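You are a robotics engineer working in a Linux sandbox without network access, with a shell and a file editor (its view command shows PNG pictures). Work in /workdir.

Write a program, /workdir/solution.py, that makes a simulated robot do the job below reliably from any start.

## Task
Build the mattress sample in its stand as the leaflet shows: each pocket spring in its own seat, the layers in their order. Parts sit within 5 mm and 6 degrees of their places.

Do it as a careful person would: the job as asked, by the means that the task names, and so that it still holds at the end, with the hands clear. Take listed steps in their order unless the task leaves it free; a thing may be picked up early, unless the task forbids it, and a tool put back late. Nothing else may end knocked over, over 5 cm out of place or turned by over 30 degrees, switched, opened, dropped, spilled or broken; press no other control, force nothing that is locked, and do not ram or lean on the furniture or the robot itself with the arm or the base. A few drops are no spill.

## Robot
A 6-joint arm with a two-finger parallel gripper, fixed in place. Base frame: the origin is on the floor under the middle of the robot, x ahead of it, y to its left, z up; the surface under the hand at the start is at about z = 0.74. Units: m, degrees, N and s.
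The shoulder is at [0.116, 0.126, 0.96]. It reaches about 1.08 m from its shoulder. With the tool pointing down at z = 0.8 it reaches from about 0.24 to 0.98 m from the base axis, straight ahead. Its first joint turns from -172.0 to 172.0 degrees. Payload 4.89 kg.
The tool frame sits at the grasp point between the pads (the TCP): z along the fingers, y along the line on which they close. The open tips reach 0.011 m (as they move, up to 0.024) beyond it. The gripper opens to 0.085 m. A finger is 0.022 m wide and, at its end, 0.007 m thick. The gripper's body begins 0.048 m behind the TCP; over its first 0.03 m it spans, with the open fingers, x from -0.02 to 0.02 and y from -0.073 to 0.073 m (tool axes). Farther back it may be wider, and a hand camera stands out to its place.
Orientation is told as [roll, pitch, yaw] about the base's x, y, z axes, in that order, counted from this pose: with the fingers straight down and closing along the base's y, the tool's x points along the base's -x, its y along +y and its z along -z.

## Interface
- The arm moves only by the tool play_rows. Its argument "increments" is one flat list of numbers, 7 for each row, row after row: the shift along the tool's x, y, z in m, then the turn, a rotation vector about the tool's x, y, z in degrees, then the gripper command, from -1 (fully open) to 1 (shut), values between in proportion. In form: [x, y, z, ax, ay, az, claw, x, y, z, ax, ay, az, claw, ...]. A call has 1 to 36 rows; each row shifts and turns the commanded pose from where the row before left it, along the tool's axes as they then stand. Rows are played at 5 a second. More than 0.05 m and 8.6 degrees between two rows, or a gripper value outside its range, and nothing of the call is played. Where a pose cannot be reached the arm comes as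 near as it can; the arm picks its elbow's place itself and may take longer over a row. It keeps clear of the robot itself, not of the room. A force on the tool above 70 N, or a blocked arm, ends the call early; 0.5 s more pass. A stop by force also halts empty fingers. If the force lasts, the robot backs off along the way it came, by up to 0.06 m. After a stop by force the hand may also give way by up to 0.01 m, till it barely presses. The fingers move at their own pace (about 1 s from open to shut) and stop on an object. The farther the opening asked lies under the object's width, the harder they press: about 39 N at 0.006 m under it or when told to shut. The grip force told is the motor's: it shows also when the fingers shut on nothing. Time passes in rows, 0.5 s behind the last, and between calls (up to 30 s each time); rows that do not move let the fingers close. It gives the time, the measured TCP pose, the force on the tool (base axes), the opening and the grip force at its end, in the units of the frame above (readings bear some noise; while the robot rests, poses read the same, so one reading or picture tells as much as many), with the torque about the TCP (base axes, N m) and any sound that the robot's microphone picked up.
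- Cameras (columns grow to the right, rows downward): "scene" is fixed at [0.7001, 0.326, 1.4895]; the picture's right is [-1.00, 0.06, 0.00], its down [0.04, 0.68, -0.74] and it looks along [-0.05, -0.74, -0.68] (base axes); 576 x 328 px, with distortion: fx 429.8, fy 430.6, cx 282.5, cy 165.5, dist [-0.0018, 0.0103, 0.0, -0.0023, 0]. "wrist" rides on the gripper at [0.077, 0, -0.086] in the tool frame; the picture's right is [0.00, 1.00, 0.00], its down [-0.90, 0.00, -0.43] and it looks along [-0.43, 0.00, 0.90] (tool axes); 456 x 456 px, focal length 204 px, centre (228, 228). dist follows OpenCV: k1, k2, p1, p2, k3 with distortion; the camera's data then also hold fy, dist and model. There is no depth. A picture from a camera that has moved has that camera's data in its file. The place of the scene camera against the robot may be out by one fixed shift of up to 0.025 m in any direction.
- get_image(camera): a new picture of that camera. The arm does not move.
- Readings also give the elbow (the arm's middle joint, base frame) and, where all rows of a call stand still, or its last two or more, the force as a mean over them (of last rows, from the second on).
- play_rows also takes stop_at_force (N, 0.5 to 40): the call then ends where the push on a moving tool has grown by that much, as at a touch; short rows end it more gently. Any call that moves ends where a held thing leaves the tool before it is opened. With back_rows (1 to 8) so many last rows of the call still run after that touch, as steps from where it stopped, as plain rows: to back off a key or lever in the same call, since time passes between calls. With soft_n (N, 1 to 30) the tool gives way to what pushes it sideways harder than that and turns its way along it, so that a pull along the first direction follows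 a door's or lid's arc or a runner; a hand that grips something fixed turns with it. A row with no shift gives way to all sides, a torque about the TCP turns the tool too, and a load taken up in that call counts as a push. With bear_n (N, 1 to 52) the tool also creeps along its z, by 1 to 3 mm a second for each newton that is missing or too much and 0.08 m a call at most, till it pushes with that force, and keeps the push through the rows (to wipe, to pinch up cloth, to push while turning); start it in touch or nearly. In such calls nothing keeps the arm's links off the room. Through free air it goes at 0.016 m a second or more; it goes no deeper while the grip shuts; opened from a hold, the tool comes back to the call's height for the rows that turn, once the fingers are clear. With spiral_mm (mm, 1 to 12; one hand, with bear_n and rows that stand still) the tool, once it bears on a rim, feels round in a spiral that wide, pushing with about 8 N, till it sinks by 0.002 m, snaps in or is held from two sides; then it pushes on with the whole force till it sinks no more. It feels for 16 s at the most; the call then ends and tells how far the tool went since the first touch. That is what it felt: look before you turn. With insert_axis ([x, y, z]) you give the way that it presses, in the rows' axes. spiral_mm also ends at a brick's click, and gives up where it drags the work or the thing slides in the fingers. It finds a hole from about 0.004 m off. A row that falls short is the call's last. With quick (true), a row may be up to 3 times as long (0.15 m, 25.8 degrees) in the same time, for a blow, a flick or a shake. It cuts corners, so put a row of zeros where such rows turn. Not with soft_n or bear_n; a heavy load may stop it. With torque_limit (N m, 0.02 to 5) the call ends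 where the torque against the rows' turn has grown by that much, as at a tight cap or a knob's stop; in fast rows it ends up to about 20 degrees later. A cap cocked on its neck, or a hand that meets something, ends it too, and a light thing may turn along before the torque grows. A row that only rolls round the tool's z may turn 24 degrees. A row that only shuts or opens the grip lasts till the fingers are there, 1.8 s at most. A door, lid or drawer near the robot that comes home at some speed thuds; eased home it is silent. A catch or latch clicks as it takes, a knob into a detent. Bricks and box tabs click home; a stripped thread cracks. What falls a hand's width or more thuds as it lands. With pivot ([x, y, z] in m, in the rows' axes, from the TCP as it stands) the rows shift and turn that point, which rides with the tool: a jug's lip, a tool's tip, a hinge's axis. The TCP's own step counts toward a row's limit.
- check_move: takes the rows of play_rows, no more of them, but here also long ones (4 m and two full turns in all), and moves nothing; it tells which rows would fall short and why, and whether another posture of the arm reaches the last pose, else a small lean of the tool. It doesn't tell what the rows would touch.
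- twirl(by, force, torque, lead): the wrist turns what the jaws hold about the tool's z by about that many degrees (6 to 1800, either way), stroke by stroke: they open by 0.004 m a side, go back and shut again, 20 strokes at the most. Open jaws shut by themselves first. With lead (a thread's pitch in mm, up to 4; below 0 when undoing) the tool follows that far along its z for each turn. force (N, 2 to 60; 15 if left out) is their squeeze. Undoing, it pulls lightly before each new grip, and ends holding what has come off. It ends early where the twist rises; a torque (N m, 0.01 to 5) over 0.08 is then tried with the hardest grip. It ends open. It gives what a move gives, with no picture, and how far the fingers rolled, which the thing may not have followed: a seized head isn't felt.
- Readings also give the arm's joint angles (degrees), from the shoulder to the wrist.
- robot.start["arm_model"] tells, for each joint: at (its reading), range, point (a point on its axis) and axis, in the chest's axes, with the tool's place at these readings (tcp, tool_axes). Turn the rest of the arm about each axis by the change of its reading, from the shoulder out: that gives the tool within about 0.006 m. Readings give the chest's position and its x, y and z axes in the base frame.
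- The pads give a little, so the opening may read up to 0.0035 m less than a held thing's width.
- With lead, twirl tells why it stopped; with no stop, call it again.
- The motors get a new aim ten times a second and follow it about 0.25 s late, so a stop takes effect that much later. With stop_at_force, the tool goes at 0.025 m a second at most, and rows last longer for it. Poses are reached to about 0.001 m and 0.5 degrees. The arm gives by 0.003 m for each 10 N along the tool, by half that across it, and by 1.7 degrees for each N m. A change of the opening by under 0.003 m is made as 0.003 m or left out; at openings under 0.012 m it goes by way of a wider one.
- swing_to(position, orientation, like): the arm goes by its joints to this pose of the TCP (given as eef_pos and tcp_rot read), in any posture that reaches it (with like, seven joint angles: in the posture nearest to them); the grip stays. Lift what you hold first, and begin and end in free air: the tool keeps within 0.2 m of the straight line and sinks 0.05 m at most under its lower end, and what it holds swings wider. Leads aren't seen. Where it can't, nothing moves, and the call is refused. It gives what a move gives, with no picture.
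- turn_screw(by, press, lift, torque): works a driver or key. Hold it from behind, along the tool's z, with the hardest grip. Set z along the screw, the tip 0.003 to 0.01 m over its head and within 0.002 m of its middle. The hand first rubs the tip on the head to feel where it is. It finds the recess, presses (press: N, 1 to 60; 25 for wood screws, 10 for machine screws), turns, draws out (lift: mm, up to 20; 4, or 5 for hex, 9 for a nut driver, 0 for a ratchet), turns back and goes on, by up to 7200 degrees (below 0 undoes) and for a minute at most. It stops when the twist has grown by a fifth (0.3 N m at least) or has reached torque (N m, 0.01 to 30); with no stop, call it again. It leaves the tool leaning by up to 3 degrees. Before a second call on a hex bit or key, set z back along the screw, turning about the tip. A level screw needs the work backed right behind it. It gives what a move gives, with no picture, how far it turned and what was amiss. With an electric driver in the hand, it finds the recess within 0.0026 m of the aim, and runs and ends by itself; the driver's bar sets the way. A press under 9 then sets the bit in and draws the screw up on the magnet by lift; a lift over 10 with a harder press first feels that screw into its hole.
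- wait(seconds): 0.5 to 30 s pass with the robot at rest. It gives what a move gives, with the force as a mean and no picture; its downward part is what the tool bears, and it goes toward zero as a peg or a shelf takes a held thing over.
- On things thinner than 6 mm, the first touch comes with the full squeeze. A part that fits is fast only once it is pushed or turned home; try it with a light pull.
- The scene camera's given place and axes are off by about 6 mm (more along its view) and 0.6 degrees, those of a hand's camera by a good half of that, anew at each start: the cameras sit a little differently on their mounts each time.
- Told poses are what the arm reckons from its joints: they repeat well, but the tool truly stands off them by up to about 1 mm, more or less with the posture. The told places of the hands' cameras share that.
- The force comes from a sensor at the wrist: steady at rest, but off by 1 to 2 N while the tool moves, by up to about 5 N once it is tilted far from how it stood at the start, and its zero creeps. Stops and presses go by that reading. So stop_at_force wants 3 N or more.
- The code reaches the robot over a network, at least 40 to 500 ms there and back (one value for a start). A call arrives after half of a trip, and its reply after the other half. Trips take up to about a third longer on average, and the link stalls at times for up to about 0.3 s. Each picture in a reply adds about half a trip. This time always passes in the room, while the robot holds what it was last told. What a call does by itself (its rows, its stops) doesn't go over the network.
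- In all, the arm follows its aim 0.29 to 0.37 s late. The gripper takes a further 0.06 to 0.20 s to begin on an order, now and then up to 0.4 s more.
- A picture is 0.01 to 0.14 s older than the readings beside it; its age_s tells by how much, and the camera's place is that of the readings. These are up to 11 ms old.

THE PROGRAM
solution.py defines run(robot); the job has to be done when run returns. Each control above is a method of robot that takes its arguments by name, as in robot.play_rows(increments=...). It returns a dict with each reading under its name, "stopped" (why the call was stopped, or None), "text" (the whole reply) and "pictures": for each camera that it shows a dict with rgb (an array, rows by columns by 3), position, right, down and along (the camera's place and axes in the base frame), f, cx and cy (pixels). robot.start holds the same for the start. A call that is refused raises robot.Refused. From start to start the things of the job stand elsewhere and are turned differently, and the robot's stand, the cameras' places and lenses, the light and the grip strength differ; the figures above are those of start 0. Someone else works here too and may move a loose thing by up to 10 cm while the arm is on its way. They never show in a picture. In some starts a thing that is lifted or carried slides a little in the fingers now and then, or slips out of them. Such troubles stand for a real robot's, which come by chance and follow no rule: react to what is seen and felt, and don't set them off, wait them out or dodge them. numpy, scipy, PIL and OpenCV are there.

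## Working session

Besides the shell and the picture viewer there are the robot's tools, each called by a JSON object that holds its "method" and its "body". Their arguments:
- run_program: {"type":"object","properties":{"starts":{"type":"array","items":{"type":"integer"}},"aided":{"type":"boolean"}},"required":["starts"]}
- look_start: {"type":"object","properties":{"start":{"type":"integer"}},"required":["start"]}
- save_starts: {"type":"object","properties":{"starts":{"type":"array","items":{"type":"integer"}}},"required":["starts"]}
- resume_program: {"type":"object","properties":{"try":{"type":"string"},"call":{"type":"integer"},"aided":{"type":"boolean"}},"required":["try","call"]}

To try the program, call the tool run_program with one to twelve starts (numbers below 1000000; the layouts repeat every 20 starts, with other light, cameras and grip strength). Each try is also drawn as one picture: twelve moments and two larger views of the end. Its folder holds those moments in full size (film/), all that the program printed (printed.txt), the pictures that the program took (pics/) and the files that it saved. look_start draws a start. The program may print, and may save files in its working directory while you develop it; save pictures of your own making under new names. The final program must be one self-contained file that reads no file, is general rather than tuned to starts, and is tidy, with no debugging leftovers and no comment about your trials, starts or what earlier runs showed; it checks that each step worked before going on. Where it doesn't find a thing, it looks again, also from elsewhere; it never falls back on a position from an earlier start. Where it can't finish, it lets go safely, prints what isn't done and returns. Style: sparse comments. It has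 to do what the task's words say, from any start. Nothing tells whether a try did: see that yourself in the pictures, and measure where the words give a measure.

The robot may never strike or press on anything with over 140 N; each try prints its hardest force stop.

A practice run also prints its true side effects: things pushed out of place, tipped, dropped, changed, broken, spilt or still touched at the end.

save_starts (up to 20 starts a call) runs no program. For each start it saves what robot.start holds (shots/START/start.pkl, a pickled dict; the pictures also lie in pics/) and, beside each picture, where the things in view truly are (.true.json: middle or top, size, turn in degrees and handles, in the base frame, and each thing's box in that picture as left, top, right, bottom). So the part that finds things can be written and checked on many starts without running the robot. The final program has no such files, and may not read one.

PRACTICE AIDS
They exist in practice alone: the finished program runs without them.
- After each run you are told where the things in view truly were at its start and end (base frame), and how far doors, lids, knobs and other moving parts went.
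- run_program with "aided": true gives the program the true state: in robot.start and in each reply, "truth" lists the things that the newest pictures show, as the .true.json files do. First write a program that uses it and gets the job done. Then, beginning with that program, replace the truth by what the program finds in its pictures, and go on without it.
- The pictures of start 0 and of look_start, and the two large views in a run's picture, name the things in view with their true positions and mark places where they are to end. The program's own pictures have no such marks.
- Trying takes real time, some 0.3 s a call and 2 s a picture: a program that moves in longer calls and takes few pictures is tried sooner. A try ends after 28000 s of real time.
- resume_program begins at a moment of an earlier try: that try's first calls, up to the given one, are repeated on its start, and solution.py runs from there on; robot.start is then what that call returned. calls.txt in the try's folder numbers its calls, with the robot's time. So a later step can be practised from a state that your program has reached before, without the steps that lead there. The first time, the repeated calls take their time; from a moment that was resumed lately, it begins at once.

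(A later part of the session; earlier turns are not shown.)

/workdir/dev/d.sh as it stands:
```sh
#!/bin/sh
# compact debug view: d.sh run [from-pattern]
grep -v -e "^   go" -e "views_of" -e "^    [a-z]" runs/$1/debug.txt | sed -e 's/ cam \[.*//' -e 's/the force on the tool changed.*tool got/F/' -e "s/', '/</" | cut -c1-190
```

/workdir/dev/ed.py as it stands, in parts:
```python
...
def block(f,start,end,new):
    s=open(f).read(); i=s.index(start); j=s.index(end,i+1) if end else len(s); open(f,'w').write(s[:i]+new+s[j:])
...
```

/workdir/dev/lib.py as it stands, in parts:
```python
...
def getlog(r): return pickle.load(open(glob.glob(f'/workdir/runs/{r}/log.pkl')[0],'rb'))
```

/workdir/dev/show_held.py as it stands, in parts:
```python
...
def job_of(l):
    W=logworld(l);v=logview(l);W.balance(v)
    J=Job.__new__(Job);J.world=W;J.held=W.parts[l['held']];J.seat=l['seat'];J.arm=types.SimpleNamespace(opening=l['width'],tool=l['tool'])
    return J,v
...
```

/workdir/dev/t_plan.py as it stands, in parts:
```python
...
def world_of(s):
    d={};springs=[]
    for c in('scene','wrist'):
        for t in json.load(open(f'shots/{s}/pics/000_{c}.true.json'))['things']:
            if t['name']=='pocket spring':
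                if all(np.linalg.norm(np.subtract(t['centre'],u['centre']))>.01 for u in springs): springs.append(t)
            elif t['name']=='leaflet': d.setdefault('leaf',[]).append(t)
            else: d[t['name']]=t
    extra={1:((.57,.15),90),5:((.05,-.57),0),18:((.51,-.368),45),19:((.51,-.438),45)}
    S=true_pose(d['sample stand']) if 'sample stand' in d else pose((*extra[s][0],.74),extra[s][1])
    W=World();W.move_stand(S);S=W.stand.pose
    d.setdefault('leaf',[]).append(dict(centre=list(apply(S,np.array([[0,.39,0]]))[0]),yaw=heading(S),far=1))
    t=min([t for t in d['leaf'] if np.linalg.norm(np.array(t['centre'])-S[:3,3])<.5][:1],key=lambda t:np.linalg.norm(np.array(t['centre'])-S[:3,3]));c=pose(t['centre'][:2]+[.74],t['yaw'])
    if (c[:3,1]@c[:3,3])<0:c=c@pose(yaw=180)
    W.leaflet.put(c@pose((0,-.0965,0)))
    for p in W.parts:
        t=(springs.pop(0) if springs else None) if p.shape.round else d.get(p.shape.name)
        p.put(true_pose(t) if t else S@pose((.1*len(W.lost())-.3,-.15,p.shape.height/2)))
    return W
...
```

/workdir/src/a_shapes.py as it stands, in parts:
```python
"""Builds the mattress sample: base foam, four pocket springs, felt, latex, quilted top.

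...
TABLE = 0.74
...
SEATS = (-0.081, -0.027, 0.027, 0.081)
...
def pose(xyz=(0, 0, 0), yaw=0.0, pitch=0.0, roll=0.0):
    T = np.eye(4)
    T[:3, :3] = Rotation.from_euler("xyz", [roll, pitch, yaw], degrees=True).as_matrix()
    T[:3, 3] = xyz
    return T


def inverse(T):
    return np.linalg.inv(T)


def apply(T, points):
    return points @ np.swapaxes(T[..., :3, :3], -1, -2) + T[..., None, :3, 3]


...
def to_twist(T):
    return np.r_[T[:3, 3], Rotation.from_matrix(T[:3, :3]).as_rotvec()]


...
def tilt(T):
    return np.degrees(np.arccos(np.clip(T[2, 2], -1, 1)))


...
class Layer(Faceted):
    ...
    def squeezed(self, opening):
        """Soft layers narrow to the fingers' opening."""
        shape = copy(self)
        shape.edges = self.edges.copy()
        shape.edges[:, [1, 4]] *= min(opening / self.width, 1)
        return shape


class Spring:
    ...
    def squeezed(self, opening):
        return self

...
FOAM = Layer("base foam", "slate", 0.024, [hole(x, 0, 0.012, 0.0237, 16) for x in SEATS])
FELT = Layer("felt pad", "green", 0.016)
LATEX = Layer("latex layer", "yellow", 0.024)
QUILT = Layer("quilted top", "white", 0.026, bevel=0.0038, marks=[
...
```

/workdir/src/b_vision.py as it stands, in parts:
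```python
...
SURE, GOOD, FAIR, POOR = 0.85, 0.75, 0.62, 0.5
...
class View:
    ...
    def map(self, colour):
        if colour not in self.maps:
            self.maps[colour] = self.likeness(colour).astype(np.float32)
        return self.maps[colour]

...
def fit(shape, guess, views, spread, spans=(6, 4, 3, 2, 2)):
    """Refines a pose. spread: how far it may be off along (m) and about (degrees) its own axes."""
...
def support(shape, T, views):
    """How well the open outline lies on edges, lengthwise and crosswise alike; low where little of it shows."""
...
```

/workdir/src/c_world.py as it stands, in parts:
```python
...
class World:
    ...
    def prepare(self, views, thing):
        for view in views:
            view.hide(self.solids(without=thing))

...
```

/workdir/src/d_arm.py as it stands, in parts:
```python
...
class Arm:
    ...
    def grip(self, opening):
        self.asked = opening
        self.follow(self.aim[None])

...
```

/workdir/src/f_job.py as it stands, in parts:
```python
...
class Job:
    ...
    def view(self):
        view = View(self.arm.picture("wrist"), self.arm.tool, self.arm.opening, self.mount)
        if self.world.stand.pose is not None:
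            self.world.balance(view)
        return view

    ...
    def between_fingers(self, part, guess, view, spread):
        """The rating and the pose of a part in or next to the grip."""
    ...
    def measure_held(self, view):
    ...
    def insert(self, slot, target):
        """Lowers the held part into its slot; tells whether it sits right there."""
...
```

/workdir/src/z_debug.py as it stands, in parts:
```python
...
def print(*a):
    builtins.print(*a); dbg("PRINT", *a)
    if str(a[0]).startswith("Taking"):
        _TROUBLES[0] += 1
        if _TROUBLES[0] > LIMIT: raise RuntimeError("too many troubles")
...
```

```bash
cd /workdir && cat > dev/score.py <<'E'
from dev.lib import *
# last true pose of each part in an aided run, against its place in the true stand
for g in sys.argv[1:]:
  for d in sorted(glob.glob('runs/'+g)):
    L=getlog(d[5:]);last={}
    st=[t for l in L for t in l['truth'] or [] if t['name']=='sample stand']
    if not st: continue
    S=pose(list(st[-1]['centre'][:2])+[TABLE],st[-1]['yaw'])
    if S[:2,1]@S[:2,3]<0: S=S@pose(yaw=180)
    for l in L:
        for t in l['truth']:
            p=apply(inverse(S),np.array([t['centre']]))[0]
            if 'pocket' in t['name'] and abs(p[1])<.02 and abs(p[0])<.11 and p[2]<.1: last[int(np.argmin(np.abs(np.array(SEATS)-p[0])))]=(p,t)
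            elif 'pocket' not in t['name']: last[t['name']]=(p,t)
    out=[]
    for k,nom in [('base foam',(0,0,.034))]+[(i,(SEATS[i],0,.09)) for i in range(4)]+[('felt pad',(0,0,.148)),('latex layer',(0,0,.168)),('quilted top',(0,0,.193))]:
        if k not in last: out.append('MISSING');continue
        p,t=last[k];e=(p-nom)*1000;out.append(f"{np.linalg.norm(e):.1f}"+(f"/t{t['tilt']}" if t['tilt']>1 else ''))
    print(d[5:],' '.join(out),'stand moved %.1f'%(1000*np.linalg.norm(np.subtract(st[0]['centre'],st[-1]['centre']))))
E
python3 -m dev.score '024_*' '022_*' '021_*'; dev/d.sh 024_start25 | grep -B12 -A3 "PRINT The blue" | grep -v "stays" | cut -c1-160 | head -48; dev/d.sh 024_start24 | grep -B6 -A10 "PRINT Taking" | cut -c1-170
```

```text
024_start20 1.4 0.8 1.9 2.3 2.8 0.0 1.0 1.0 stand moved 0.0
024_start21 1.0 1.0 1.0 1.4 1.4 1.0 1.0 1.0 stand moved 0.0
024_start22 1.0 0.8 0.1 0.1 2.8 1.0 1.4 1.0 stand moved 0.0
024_start23 2.0 1.3 1.1 0.1 3.9 0.0 0.0 1.0 stand moved 0.0
024_start24 1.4 1.0 0.0 0.0 2.2 1.4 1.0 1.0 stand moved 0.0
024_start25 1.0 2.2 2.0 1.4 1.0 1.0 1.0 1.0 stand moved 0.0
024_start26 1.0 0.8 0.1 0.1 2.4 0.0 0.0 1.0 stand moved 0.0
024_start27 1.0 1.5 0.1 0.9 2.8 0.0 0.0 1.0 stand moved 0.0
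024_start28 1.0 1.7 0.9 1.1 1.9 0.0 0.0 0.0 stand moved 0.0
024_start29 1.0 2.2 2.2 1.0 1.4 1.4 1.4 0.0 stand moved 0.0
022_start1 1.4 2.0 1.0 1.4 2.2 1.4 1.0 1.0 stand moved 0.0
022_start11 1.4 3.6/t180 2.8 1.4 1.0 0.0/t180 0.0 0.0 stand moved 0.0
022_start2 1.0 0.4 1.4 1.3/t180 1.9 1.0 1.0 0.0 stand moved 0.0
022_start3 0.0 0.8 0.9/t180 1.4 0.8 0.0 1.4 0.0 stand moved 0.0
022_start4 0.0 1.4 1.0 0.0 2.0 1.0 0.0/t180 1.0 stand moved 0.0
022_start9 0.0 2.2 1.4 2.2 2.0 1.0 16.0/t90 296.2 stand moved 0.0
021_start12 1.4 0.8 0.9 0.9 2.7 1.0 1.0 1.0 stand moved 0.0
021_start16 1.0 1.0 1.0 0.0 2.8 1.4 1.4 0.0 stand moved 0.0
021_start5 1.0 0.0 1.4 1.0 1.0 1.0 1.0/t180 1.4 stand moved 0.0
021_start7 0.0 1.9 0.9 0.1 1.9 1.4 1.0 1.0 stand moved 0.0
   held [-8.8, 0.6, 29.7] [-0.2, -15.1, -0.0] at [27.8, 130.8, 211.3] yaw -179.7 tilt 0.1 err [0.3, -0.9, -1.3] tilt 0
   track blue spring True [-25.9, 2.2, 90.8] yaw 117.1 tilt 0.1 0.89 err [0.6, 0.7, -0.0] tilt 0
   feel [1.6, 0.0, -1.1] [-0.13, 0.26, 0.08] [0.4, 0.2, 0.0]
 pic 26 call 102 t 217.8 ['look<insert'] z 0.878 w 0.0509 f 20.6
   fingers 0.78
   held [-8.2, 0.9, 30.2] [-0.1, -12.0, -0.0] at [29.5, 0.5, 108.0] yaw 179.9 tilt 3.3 err [0.9, -1.0, -1.8] tilt 0
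   stop 104 stopped in row 5: F [0.0213, -0.5721, 0.8637] [-0.4, -0.2, -0.4] 0.0509 21.2 
   feel [1.5, 0.2, -6.3] [-0.17, -0.03, 0.07] [-0.4, -0.2, -0.4]
 pic 27 call 105 t 221.2 ['spring_seated<insert'] z 0.864 w 0.0509 f 21.2
   fingers 0.89
   held [-8.7, 0.6, 28.9] [-0.3, -14.8, -0.0] at [26.7, 0.9, 94.4] yaw 179.9 tilt 2.9 err [0.2, -0.7, -1.4] tilt 3
PRINT The blue spring stopped off its place; lifting it again.
 pic 28 call 107 t 225.1 ['look<insert'] z 0.983 w 0.0509 f 20.9
   fingers 0.91
   held [-8.8, 0.5, 29.2] [-0.2, -15.1, -0.0] at [27.0, 1.4, 213.1] yaw 179.9 tilt 3.1 err [0.4, -0.3, -0.8] tilt 3
   feel [0.8, 0.0, 0.1] [0.03, 0.1, 0.09] [-0.1, 0.2, -0.2]
 pic 29 call 110 t 232.3 ['look<insert'] z 0.877 w 0.0509 f 20.7
   fingers 0.76
   held [-7.9, 0.7, 30.1] [-0.1, -12.0, -0.0] at [29.4, 0.7, 106.3] yaw 179.9 tilt 3.1 err [1.8, -0.9, -1.5] tilt 0
   stop 112 stopped in row 5: F [0.0219, -0.571, 0.864] [-0.1, 0.3, 0.0] 0.0509 20.9 
   feel [1.3, 1.1, -6.8] [-0.07, 0.06, 0.15] [-0.1, 0.3, 0.0]
 pic 30 call 113 t 235.9 ['spring_seated<insert'] z 0.864 w 0.0509 f 20.9
   fingers 0.89
   held [-8.9, 0.4, 29.3] [-0.2, -15.0, -0.0] at [26.1, 0.1, 94.3] yaw 179.8 tilt 2.9 err [0.5, -0.5, -1.5] tilt 3
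PRINT The blue spring stopped off its place; lifting it again.
 pic 31 call 115 t 239.8 ['look<insert'] z 0.983 w 0.0509 f 20.8
   fingers 0.91
   held [-8.9, 0.6, 29.2] [-0.3, -15.3, -0.0] at [26.2, 1.0, 213.4] yaw 179.8 tilt 3.2 err [0.6, -0.7, -1.4] tilt 3
   feel [-0.1, 0.3, 1.3] [-0.22, -0.28, 0.11] [0.2, -0.1, -0.1]
 pic 32 call 118 t 247.1 ['look<insert'] z 0.875 w 0.0509 f 20.4
   fingers 0.78
   held [-7.8, 0.6, 30.5] [-0.5, -11.4, -0.1] at [28.9, 0.4, 104.6] yaw 179.8 tilt 3.5 err [1.4, -0.2, -2.2] tilt 1
   stop 120 stopped in row 6: F [0.0217, -0.5719, 0.8635] [-0.4, 0.3, -0.1] 0.0509 20.3 
   feel [1.1, 0.4, -6.0] [0.0, 0.06, 0.16] [-0.4, 0.3, -0.1]
 pic 33 call 121 t 250.8 ['spring_seated<insert'] z 0.864 w 0.0509 f 20.3
   fingers 0.89
   held [-8.7, 0.6, 28.8] [-0.3, -15.0, -0.0] at [26.1, 0.6, 94.3] yaw 179.8 tilt 3.6 err [0.5, 0.1, -0.5] tilt 4
PRINT The blue spring stopped off its place; lifting it again.
 pic 34 call 123 t 254.7 ['look<insert'] z 0.983 w 0.0509 f 21.1
   fingers 0.93
   held [-9.1, 0.4, 29.3] [-0.3, -15.3, -0.0] at [26.1, 0.4, 213.0] yaw 179.8 tilt 3.8 err [0.5, -0.3, -0.8] tilt 4
SURVEY mount [0.4, 1.4, -10.5] stand [570.7, 100.5] leaflet [14.1, 291.5, -0.2] yaw 1.2 tilt 0.1 
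MOVE base foam (0, 0) tool in part [-0.0, 0.0, 12.9] lean 0 
 pic 6 call 22 t 50.9 ['look<hover'] z 0.839 w 0.0725 f 0.1
   track base foam True [-382.6, 56.6, 11.4] yaw 118.6 tilt 0.1 0.85 err [-0.0, 0.2, -0.4] tilt 0
   stop 24 stopped in row 17: F [0.6272, 0.4828, 0.7727] [0.0, -0.5, -0.1] 0.0725 0.1 
   feel [0.1, -0.2, -8.2] [0.1, -0.2, 0.18] [0.0, -0.5, -0.1]
PRINT Taking stock again: the hand met something on its way down to the base foam.
   stand True [570.4, 100.5] -90.00 0.84 exp 0.60
   track base foam False [-382.6, 56.8, 11.2] yaw 118.6 tilt 0.1 0.05 err [-9.0, -90.8, -0.4] tilt 0
   find base foam 5 [-374.0, 146.8, 10.8] yaw 115.7 tilt 0.1 0.88 err [-0.4, -0.8, -0.8] tilt 0
SURVEY mount [0.4, 1.4, -10.5] stand [570.4, 100.5] leaflet [14.0, 291.8, -0.3] yaw 1.2 tilt 0.1 
MOVE base foam (0, 0) tool in part [0.0, -0.0, 12.9] lean 0 
 pic 12 call 43 t 98.0 ['look<hover'] z 0.840 w 0.0725 f 0.0
   track base foam True [-373.8, 147.2, 11.1] yaw 115.7 tilt 0.1 0.85 err [-0.2, -0.4, -0.5] tilt 0
   feel [0.0, 0.2, 0.4] [0.1, -0.01, -0.13] [-0.4, 0.0, 0.3]
 pic 13 call 46 t 103.9 ['pick<transfer'] z 0.764 w 0.0725 f 0.0
   fingers 0.86
```

```bash
cd /workdir && cat > dev/t_sprerr.py <<'E'
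import re,glob,sys,numpy as np
np.set_printoptions(precision=1,suppress=True,linewidth=200)
rows={}
for f in sum([sorted(glob.glob(f'runs/{g}/debug.txt')) for g in sys.argv[1:]],[]):
    slot=None
    for l in open(f):
        m=re.match(r'MOVE (\w+ \w+) (\(1, (\d)\))?.* lean (\d+)',l)
        if m: slot=m[3];n=0;lean=int(m[4]);continue
        if 'fingers' in l and l.startswith('   f'): r=float(l.split()[1])
        m=re.match(r'   held \[(.*?)\] \[(.*?)\] at \[(.*?)\] yaw (\S+) tilt (\S+) err \[(.*?)\] tilt (\d+)',l)
        if m and slot and n<3:
            at=np.array(eval(m[3]));e=np.array(eval(m[6]))
            rows.setdefault((int(slot),n),[]).append(np.r_[e,at[0]-[-81,-27,27,81][int(slot)],at[1] if n else 0,float(m[5]),min(int(m[7]),180-int(m[7])),r*10,abs(float(m[4]))>90]);n+=1
print('slot stage n | err xyz, est off x y, est tilt, true tilt, rating, flipped')
for k in sorted(rows):
    a=np.array(rows[k]);print(k,len(a),a.mean(0),a.std(0)[:7])
E
python3 dev/t_sprerr.py '024_*' '022_*' '021_*'; python3 - <<'E'
from dev.lib import *
for d in sorted(glob.glob('runs/024_*')):
    L=getlog(d[5:]);st=[t for l in L for t in l['truth'] if t['name']=='sample stand'][-1]
    S=pose(list(st['centre'][:2])+[TABLE],st['yaw'])
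    if S[:2,1]@S[:2,3]<0: S=S@pose(yaw=180)
    out=[]
    for tag in ('seated','after','end'):
        c=[i for i,l in enumerate(L) if l['tag'].startswith('spring_seated')][-1]
        l={'seated':L[c],'after':L[c+1],'end':[l for l in L if sum('pocket' in t['name'] for t in l['truth'])==4][-1]}[tag]
        P=apply(inverse(S),np.array([t['centre'] for t in l['truth'] if 'pocket' in t['name']]));p=P[P[:,0].argmax()]
        out.append(np.round((p-[.081,0,.09])*1000,1))
    f=apply(inverse(S),np.array([t['centre'] for t in L[c]['truth'] if 'foam' in t['name']]))
    print(d[5:],*out,'foam',np.round(f[0,:2]*1000,1))
E
```

```text
slot stage n | err xyz, est off x y, est tilt, true tilt, rating, flipped
(0, 0) 20 [ 0.6 -0.1 -0.1  0.5  0.   0.4  0.   8.7  1. ] [0.8 0.6 1.1 0.8 0.  0.2 0. ]
(0, 1) 20 [ 0.6 -0.1  0.1  0.3 -0.   0.9  0.6  9.2  1. ] [0.8 0.6 1.  0.9 0.8 0.5 0.7]
(0, 2) 20 [0.7 0.  0.1 0.4 0.  0.3 0.8 9.1 1. ] [0.7 0.6 1.  0.7 0.9 0.1 0.4]
(1, 0) 20 [ 0.4  0.  -0.2  0.7  0.   0.3  0.   9.2  0.9] [0.9 0.7 1.1 0.9 0.  0.2 0. ]
(1, 1) 20 [ 0.5 -0.1 -0.   0.6  0.1  0.4  0.2  9.2  0.9] [0.8 0.7 1.  0.9 0.8 0.2 0.4]
(1, 2) 20 [ 1.  -0.  -0.3  0.8 -0.1  1.9  0.5  8.6  0.9] [0.7 0.8 1.  0.9 0.6 0.4 0.5]
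(2, 0) 22 [ 0.3 -0.1 -0.3  0.6  0.   0.3  0.   9.2  0.8] [0.7 0.7 1.1 0.9 0.  0.2 0. ]
(2, 1) 21 [ 0.6  0.1 -0.3  1.1  0.1  0.4  0.1  8.8  0.8] [0.7 0.7 1.1 1.2 1.  0.7 0.3]
(2, 2) 21 [ 0.5 -0.2 -0.1  0.4 -0.2  1.9  0.3  8.5  0.8] [1.9 0.7 1.7 1.8 0.8 1.  0.7]
(3, 0) 20 [-0.  -0.   0.1  0.6  0.   0.5  0.   8.7  0.1] [0.8 0.7 1.  1.  0.  0.2 0. ]
(3, 1) 20 [-0.1  0.1  0.2  0.3  0.3  0.9  0.4  9.1  0.1] [0.7 0.8 1.1 0.9 1.  0.4 0.6]
(3, 2) 20 [ 0.   0.   0.2  0.5 -0.2  0.5  0.9  8.9  0.1] [0.7 0.9 0.9 0.9 0.7 0.2 0.5]
024_start20 [ 1.   1.4 -0. ] [ 2.4  1.4 -0. ] [ 2.4  1.4 -0. ] foam [0.  1.4]
024_start21 [ 1. -1. -0.] [ 2. -1. -0.] [ 1. -1. -0.] foam [0. 0.]
024_start22 [ 1.   1.4 -0. ] [ 2.4  1.4 -0. ] [ 2.4  1.4 -0. ] foam [0.7 0.7]
024_start23 [ 2.4  0.  -0. ] [ 3.1  0.7 -0. ] [ 3.9  0.  -0. ] foam [1.4 1.4]
024_start24 [ 1.  1. -0.] [ 2.  1. -0.] [ 2.  1. -0.] foam [1. 1.]
024_start25 [ 0.  1. -0.] [ 0.  1. -0.] [ 0.  1. -0.] foam [0. 1.]
024_start26 [ 1.7  0.7 -0. ] [ 2.4  0.  -0. ] [ 2.4  0.  -0. ] foam [0.7 0.7]
024_start27 [ 1.7 -0.7 -0. ] [ 2.4 -1.4 -0. ] [ 2.4 -1.4 -0. ] foam [1.4 0. ]
024_start28 [ 0.3  0.7 -0. ] [ 1.7  0.7 -0. ] [ 1.7  0.7 -0. ] foam [0.7 0.7]
024_start29 [-1.  1. -0.] [ 1.  1. -0.] [ 1.  1. -0.] foam [0. 1.]
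```

```bash
cd /workdir && cat > dev/t_settle.py <<'E'
from dev.lib import *
R={}
for d in sum([sorted(glob.glob('runs/'+g)) for g in sys.argv[1:]],[]):
    L=getlog(d[5:]);st=[t for l in L for t in l['truth'] if t['name']=='sample stand'][-1]
    S=pose(list(st['centre'][:2])+[TABLE],st['yaw'])
    if S[:2,1]@S[:2,3]<0: S=S@pose(yaw=180)
    for c,l in enumerate(L[:-1]):
        if l['tag'].startswith('spring_seated') and L[c+1]['held'] is None:
            me=(l['tool']@l['seat'])[:3,3];k=int(np.argmin(np.abs(np.array(SEATS)-apply(inverse(S),me[None])[0,0])));row=[]
            for m in (L[c-1],l,L[c+1]):
                t=min((t for t in m['truth'] if 'pocket' in t['name']),key=lambda t:np.linalg.norm((t['centre']-me)[:2]))
                row+=list((apply(inverse(S),np.array([t['centre']]))[0]-[SEATS[k],0,.09])[:2]*1000)+[min(t['tilt'],180-t['tilt'])]
            f=[t['centre'] for t in l['truth'] if 'foam' in t['name']]
            f=apply(inverse(S),np.array(f))[0,:2]*1000 if f else [0,0]
            X=(inverse(S)@l['tool'])
            R.setdefault(k,[]).append(row+list(f)+[X[0,0],np.degrees(np.arcsin(X[0,2]))])
print('entry xy t | seated xy t | after xy t | foam xy | toolx, lean')
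for k in sorted(R): a=np.array(R[k]);print(k,len(a),a.mean(0),'\n    ',a.std(0))
E
python3 -m dev.t_settle '024_*' '022_*' '021_*' '013_*'
```

```text
entry xy t | seated xy t | after xy t | foam xy | toolx, lean
0 31 [-0.07  0.6   0.48 -0.18  0.49  0.81 -0.51  0.63  0.    0.39  0.27  0.68 -0.46] 
     [0.82 0.85 0.67 1.07 0.99 0.4  0.87 1.03 0.   0.6  0.69 0.74 0.51]
1 31 [ 0.13  0.46  0.16  0.03  0.31  0.45 -0.29  0.37  0.    0.41  0.29  0.68 -0.3 ] 
     [0.99 1.06 0.37 0.85 0.84 0.5  0.86 0.87 0.   0.63 0.72 0.73 0.33]
2 31 [ 0.43  0.36  0.19 -0.15  0.17  0.29 -0.17  0.2   0.    0.39  0.34  0.42  0.96] 
     [1.1  1.16 0.4  0.95 1.   0.45 0.87 0.89 0.   0.6  0.73 0.91 3.81]
3 30 [ 0.26  0.67  0.43  0.47  0.12  0.97  1.36  0.07  0.    0.39  0.33 -0.54  4.35] 
     [1.24 1.16 0.56 1.08 0.95 0.6  1.05 1.07 0.   0.63 0.73 0.83 8.22]
```

```bash
cd /workdir && cat dev/t_held.py | head -40
```

```text
from dev.show_held import *
from multiprocessing import Pool
def one(run):
    L=getlog(run);out=[];seat=None
    for i,l in enumerate(L):
        if l['held'] is None or l['truth'] is None or SH[l['held']].round: seat=None; continue
        J,v=job_of(l)
        if seat is not None: J.seat=seat
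        t=[t for t in l['truth'] if t['name']==J.held.shape.name]
        if not t: continue
        t=t[0];lean=180-tilt(l['tool'])
        if lean>40: continue
        S=[s for s in l['truth'] if 'stand' in s['name']]
        R=J.world.stand.pose[:3,:3]
        try:
            J.measure_held(v);T=J.held.pose;seat=J.seat
            e=(T[:3,3]-t['centre']);se=np.r_[(J.world.stand.pose[:2,3]-S[0]['centre'][:2]),0] if S else 0
            sg=np.sign(l['tool'][:3,0]@R[:,0])
            out.append((run,i,J.held.shape.name,*((e-se)@R*1000*[sg,sg,1]),tilt(T)-t['tilt'],lean,l['width']))
        except Trouble as e: out.append((run,i,J.held.shape.name,*[np.nan]*4,lean,l['width']))
    return out
if __name__=='__main__':
    runs=[r.split('/')[1] for p in sys.argv[1:] for r in sorted(glob.glob(f'runs/{p}/log.pkl'))]
    R=sum(Pool(8).map(one,runs),[])
    for n in('base foam','felt pad','latex layer','quilted top'):
        X=np.array([r[3:] for r in R if r[2]==n],float);ok=~np.isnan(X[:,0])
        print(n,len(X),'fail',(~ok).sum(),'mean',X[ok,:4].mean(0),'sd',X[ok,:4].std(0),'max',np.abs(X[ok,:4]).max(0),'w %.1f'%(1000*X[:,5].mean()))
    for r in R:
        if not(abs(r[3])<1.9 and abs(r[5])<4 and abs(r[6])<2): print(r[:3],np.round(r[3:8],1))
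```

```bash
cd /workdir && cat > dev/t_held_s.py <<'E'
from dev.show_held import *
from multiprocessing import Pool
def one(run):
    L=getlog(run);out=[];seat=None
    for i,l in enumerate(L):
        if l['held'] is None or not SH[l['held']].round: seat=None;n=0;continue
        if 180-tilt(l['tool'])>35 or l['tag'].startswith('set_aside'): continue
        J,v=job_of(l)
        if seat is not None: J.seat=seat
        me=(l['tool']@J.seat)[:3,3];R=J.world.stand.pose[:3,:3]
        t=min((t for t in l['truth'] if 'pocket' in t['name']),key=lambda t:np.linalg.norm(t['centre']-me))
        if np.linalg.norm(t['centre']-me)>.03: continue
        x=apply(inverse(J.world.stand.pose),me[None])[0,0];sg=np.sign(l['tool'][:3,0]@R[:,0]);st='seated' if l['tag'].startswith('spring_s') else 'beside' if me[2]>.9 else 'entry'
        try:
            old=J.seat;J.measure_held(v);T=J.held.pose;seat=J.seat
            out.append((run,i,('outer ' if abs(x)>.05 else 'inner ')+st,*((T[:3,3]-t['centre'])@R*1000*[sg,sg,1]),np.degrees(to_twist(seat@inverse(old))[4]),abs(tilt(T)-min(t['tilt'],180-t['tilt']))))
        except Trouble as e: out.append((run,i,st,*[np.nan]*5))
    return out
if __name__=='__main__':
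    runs=[r.split('/')[1] for p in sys.argv[1:] for r in sorted(glob.glob(f'runs/{p}/log.pkl'))]
    R=sum(Pool(2).map(one,runs),[])
    for n in sorted({r[2] for r in R}):
        X=np.array([r[3:] for r in R if r[2]==n],float)
        print(n,len(X),'mean',X.mean(0),'sd',X.std(0),'max',np.abs(X).max(0))
    for r in R:
        if not(abs(r[3])<2.6 and abs(r[5])<3.5 and abs(r[7])<2.5): print(r[:3],np.round(r[3:8],1))
E
export OMP_NUM_THREADS=1; python3 -m dev.t_held_s '024_*' '022_*' '021_*' 2>&1 | head -14
python3 - <<'E'
from dev.ed import *
block(F,"    def between_fingers(","    def measure_held(",'''    def between_fingers(self, part, guess, view, spread):
        """The rating and the pose of a part in or next to the grip."""
        self.world.prepare([view], part)
        shape, best, tries = part.shape.squeezed(self.arm.opening), (0, guess), [(pose(), spread)]
        if self.held:
            slides = [pose((0, 0, 0.007)), pose((0.006, 0, 0)), pose((-0.006, 0, 0))] + [pose(pitch=a) for a in (8, -8, 16, -16)]
            tries += [(slide, spread) for slide in slides]
            if shape.round:
                # A spring's tilt shows poorly, so it counts as unchanged while that fits.
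                tries.insert(0, (pose(), (*spread[:3], 0.2, 0.2, 0.01)))
        for number, (slide, spread) in enumerate(tries):
            T = fit(shape, view.tool @ slide @ inverse(view.tool) @ guess, [view], spread, (10, 7, 4, 3, 2, 2))
            best = max(best, (support(shape, T, [view]) - 0.08 * (number > 0), T), key=lambda c: c[0])
            if best[0] > GOOD:
                break
        return best

''')
E
echo; python3 -m dev.t_held_s '024_*' '022_*' '021_*' 2>&1 | head -14
```

```text
inner beside 47 mean [ 0.33 -0.16 -0.3   0.2   0.3 ] sd [0.74 0.7  1.06 0.43 0.21] max [2.05 1.75 2.36 2.27 1.08]
inner entry 45 mean [ 0.55 -0.19 -0.24  0.32  0.59] sd [0.81 0.71 1.12 0.91 0.74] max [2.09 1.62 2.23 3.84 3.37]
inner seated 45 mean [ 0.59 -0.22 -0.21  0.87  1.41] sd [1.52 0.78 1.39 1.74 0.85] max [7.53 1.94 6.01 3.57 4.19]
outer beside 40 mean [ 0.29 -0.03 -0.03  0.02  0.46] sd [0.87 0.68 1.1  0.43 0.22] max [2.2  1.41 2.4  0.92 1.09]
outer entry 40 mean [ 0.32 -0.09  0.16  0.82  0.72] sd [0.8  0.69 1.02 0.43 0.38] max [2.05 1.67 2.03 1.78 1.67]
outer seated 40 mean [ 0.3  -0.06  0.15 -0.22  0.58] sd [0.8  0.76 0.93 0.32 0.32] max [1.81 1.67 1.61 1.13 1.63]
('024_start21', 37, 'inner seated') [ 7.5  0.3  6.  -2.7  4.2]
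('024_start25', 26, 'inner entry') [ 0.9 -1.  -1.8  3.1  3.4]
('024_start25', 29, 'inner entry') [ 1.8 -0.9 -1.5  3.1  3.2]
('024_start25', 32, 'inner entry') [ 1.4 -0.2 -2.2  3.8  2.6]

inner beside 47 mean [ 0.4  -0.18 -0.24  0.07  0.14] sd [0.75 0.71 1.04 0.38 0.12] max [2.03 1.9  2.25 2.64 0.53]
inner entry 45 mean [ 0.58 -0.19 -0.1   0.03  0.21] sd [0.78 0.72 1.07 0.03 0.17] max [2.13 1.72 2.13 0.09 0.75]
inner seated 45 mean [ 0.49 -0.28  0.05 -0.07  0.35] sd [1.21 0.79 1.2  0.43 0.37] max [5.69 2.09 4.26 2.41 2.45]
outer beside 40 mean [ 0.33 -0.03 -0.03 -0.    0.14] sd [0.83 0.7  1.14 0.05 0.1 ] max [2.06 1.49 2.37 0.09 0.34]
outer entry 40 mean [ 0.34 -0.09  0.36  0.05  0.4 ] sd [0.89 0.74 0.98 0.04 0.41] max [2.26 2.01 2.24 0.11 2.52]
outer seated 40 mean [ 0.21 -0.04  0.22  0.02  0.33] sd [0.91 0.76 0.93 0.03 0.2 ] max [2.07 1.46 1.81 0.07 0.83]
('024_start21', 40, 'inner seated') [ 5.7 -2.1  4.3 -0.   0.1]
('021_start12', 28, 'outer entry') [ 0.7 -2.   0.5 -0.   2.5]
```

```bash
cd /workdir && ls && cat build.sh && wc -l src/*.py && cat src/z_debug.py
```

```text
__pycache__
build.sh
dev
pics
runs
shots
solution.py
src
src_bak1
start0
#!/bin/sh
cd /workdir
if [ "$1" = dev ]; then cat src/[a-z]_*.py > solution.py; else cat src/[a-y]_*.py > solution.py; fi
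python3 -m py_compile solution.py && wc -l solution.py
  314 src/a_shapes.py
  278 src/b_vision.py
  214 src/c_world.py
  109 src/d_arm.py
  283 src/e_plan.py
  355 src/f_job.py
   91 src/z_debug.py
 1644 total


# ================================================================ DEV ONLY
import pickle, time, traceback, builtins
_LOG, _OUT = [], open("debug.txt", "w")
def dbg(*a):
    _OUT.write(" ".join(str(x) for x in a) + "\n"); _OUT.flush()
_TROUBLES = [0]
def print(*a):
    builtins.print(*a); dbg("PRINT", *a)
    if str(a[0]).startswith("Taking"):
        _TROUBLES[0] += 1
        if _TROUBLES[0] > LIMIT: raise RuntimeError("too many troubles")
LIMIT = 10
def mm(v): return np.round(np.asarray(v) * 1000, 1).tolist()
class _Spy:
    def __init__(s, r): s.r, s.start, s.Refused, s.truth, s.t, s.n = r, r.start, r.Refused, None, 0, 0
    def play_rows(s, **k):
        r = s.r.play_rows(**k); s.t = r["time"]; s.last = r; s.n += 1
        if r["stopped"] or "out of reach" in r["text"]: dbg("   stop", s.n, r["stopped"], r["eef_pos"], r["ft_force"], r["width"], r["grasp_force"], "" if r["stopped"] else r["text"][:200])
        return r
    def wait(s, **k):
        r = s.r.wait(**k); s.n += 1; dbg("   wait", r["width"], r["grasp_force"]); return r
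    def check_move(s, **k):
        r = s.r.check_move(**k); s.n += 1
        if "fall short" in r["text"]: dbg("   check", r["text"][:150])
        return r
    def get_image(s, **k):
        r = s.r.get_image(**k); s.truth = r.get("truth"); s.pic = r["pictures"][k["camera"]]; s.n += 1
        return r
def _wrap(cls, name, after):
    f = getattr(cls, name)
    def g(self, *a, **k):
        r = f(self, *a, **k); after(self, r, *a); return r
    setattr(cls, name, g)
def _true(shape, T):
    ts = [t for t in (SPY.truth or [])[:8] if t["name"] in getattr(shape, "name", "stand") or (shape.round and "spring" in t["name"])]
    if T is None or not ts: return ""
    t = min(ts, key=lambda t: np.linalg.norm(t["centre"] - T[:3, 3]))
    return f"err {mm((T[:3, 3] - t['centre']) @ JOB.world.stand.pose[:3, :3])} tilt {t['tilt']}"
def _rel(T):
    if T is None: return None
    D = inverse(JOB.world.stand.pose) @ T
    return f"{mm(D[:3, 3])} yaw {heading(D):.1f} tilt {tilt(D):.1f}"
def _view(job, v):
    import sys
    tag = [sys._getframe(k).f_code.co_name for k in (2, 3)]
    _LOG.append(dict(cam="wrist", pic=SPY.pic, tool=job.arm.tool, width=job.arm.opening, truth=SPY.truth, mount=job.mount, tag=tag[0] + "<" + tag[1], call=SPY.n,
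                     poses=[t.pose for t in (job.world.stand, job.world.leaflet, *job.world.parts)], held=job.held and job.world.parts.index(job.held), seat=job.seat))
    cam = inverse(job.arm.tool @ pose((.077, 0, -.086)) @ pose(pitch=-25.5) @ pose(yaw=90)) @ v.told
    dbg(f" pic {len(_LOG) - 1} call {SPY.n} t {SPY.t} {tag} z {job.arm.tool[2, 3]:.3f} w {job.arm.opening} f {job.arm.squeeze} cam {mm(cam[:3, 3])}")
_wrap(Job, "view", _view)
_wrap(Job, "measure_held", lambda j, r, v: dbg("   held", mm(j.seat[:3, 3]), np.round(np.degrees(to_twist(DOWN @ j.seat)[3:]), 1).tolist(), "at", _rel(j.held.pose), _true(j.held.shape, j.held.pose)))
_wrap(Job, "between_fingers", lambda j, r, p, *a: dbg(f"   fingers {r[0]:.2f}"))
_wrap(Job, "go", lambda j, r, g, *a: dbg("   go", mm((inverse(g) @ j.arm.tool)[:3, 3]), np.round(np.degrees(to_twist(inverse(g) @ j.arm.tool)[3:]), 2).tolist()))
_wrap(Job, "feel", lambda j, r, g, *a: dbg("   feel", mm((inverse(g) @ j.arm.tool)[:3, 3]), np.round(np.degrees(to_twist(inverse(g) @ j.arm.tool)[3:]), 2).tolist(), SPY.last["ft_force"]))
_wrap(Job, "survey", lambda j, r: dbg("SURVEY mount", mm(j.mount[:3, 3]), "stand", mm(j.world.stand.pose[:2, 3]), "leaflet", _rel(j.world.leaflet.pose), *[f"\n    {p.shape.name} {_rel(p.pose)} {_true(p.shape, p.pose)}" for p in j.world.parts]))
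_wrap(World, "track", lambda w, r, p, v: r is not None and (len(v) == 1 or not r) and dbg("   track", p.shape.name, r, _rel(p.pose), p.pose is not None and f"{support(p.shape, p.pose, v):.2f}", _true(p.shape, p.pose)))
_wrap(World, "find", lambda w, r, p, v, *a: dbg("   find", p.shape.name, len(v), _rel(r), r is not None and f"{rate(p.shape, r, v):.2f}", _true(p.shape, r)))
_wrap(World, "track_stand", lambda w, r, v: r is not None and dbg("   stand", r, mm(w.stand.pose[:2, 3]), f"{heading(w.stand.pose):.2f} {support(STAND, w.stand.pose, v):.2f} exp {exposure(STAND, w.stand.pose, v[0]):.2f}"))
_wrap(World, "stand_stays", lambda w, r, v: dbg("   stays", r, f"{support(STAND, w.stand.pose, [v]):.2f} exp {exposure(STAND, w.stand.pose, v):.2f}"))
_wrap(Planner, "next_move", lambda p, r: dbg("MOVE" if r[2] else "PUSH", r[0].shape.name, r[1], "tool in part", mm((inverse(r[0].pose) @ (r[2] or r[3])[0])[:3, 3]), f"lean {180 - tilt((r[2] or r[3])[0]):.0f}", r[3] and mm((r[3][1] - r[3][0])[:3, 3] @ p.world.stand.pose[:3, :3]) or ""))
DROPS = 0.0
RESUME = None
_insert, _dropped = Job.insert, set()
def _faulty(job, slot, target):
    k = job.world.parts.index(job.held)
    if k not in _dropped:
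        _dropped.add(k)
        rng = np.random.default_rng([k, int(1e5 * abs(job.mount[0, 3]))])
        if rng.random() < DROPS:
            above = raised(target @ inverse(job.seat), job.planner.headroom(job.held, target, slot))
            job.go(between(job.arm.tool, above, 20)[rng.integers(4, 20)])
            dbg("INJECT drop", job.held.shape.name, _rel(job.held.pose)); job.arm.let_go(); job.arm.grip(SHUT); job.mind()
    return _insert(job, slot, target)
Job.insert = _faulty
def run(robot):
    global SPY, JOB
    SPY = _Spy(robot); t0 = time.process_time()
    JOB = Job(SPY)
    if RESUME:
        L = pickle.load(open(f"/workdir/runs/{RESUME[0]}/log.pkl", "rb")); JOB.mount, JOB.located = L[RESUME[1]]["mount"], True
        for k, t in enumerate((JOB.world.stand, JOB.world.leaflet, *JOB.world.parts)):
            for l in L[:RESUME[1] + 1]: t.put(l["poses"][k])
        JOB.arm.asked = READY
    try:
        JOB.build(); JOB.finish()
    except Exception:
        dbg(traceback.format_exc()); builtins.print(traceback.format_exc()[-200:])
    dbg("END t", SPY.t, "cpu", round(time.process_time() - t0), "pics", len(_LOG))
    pickle.dump(_LOG, open("log.pkl", "wb"))
```

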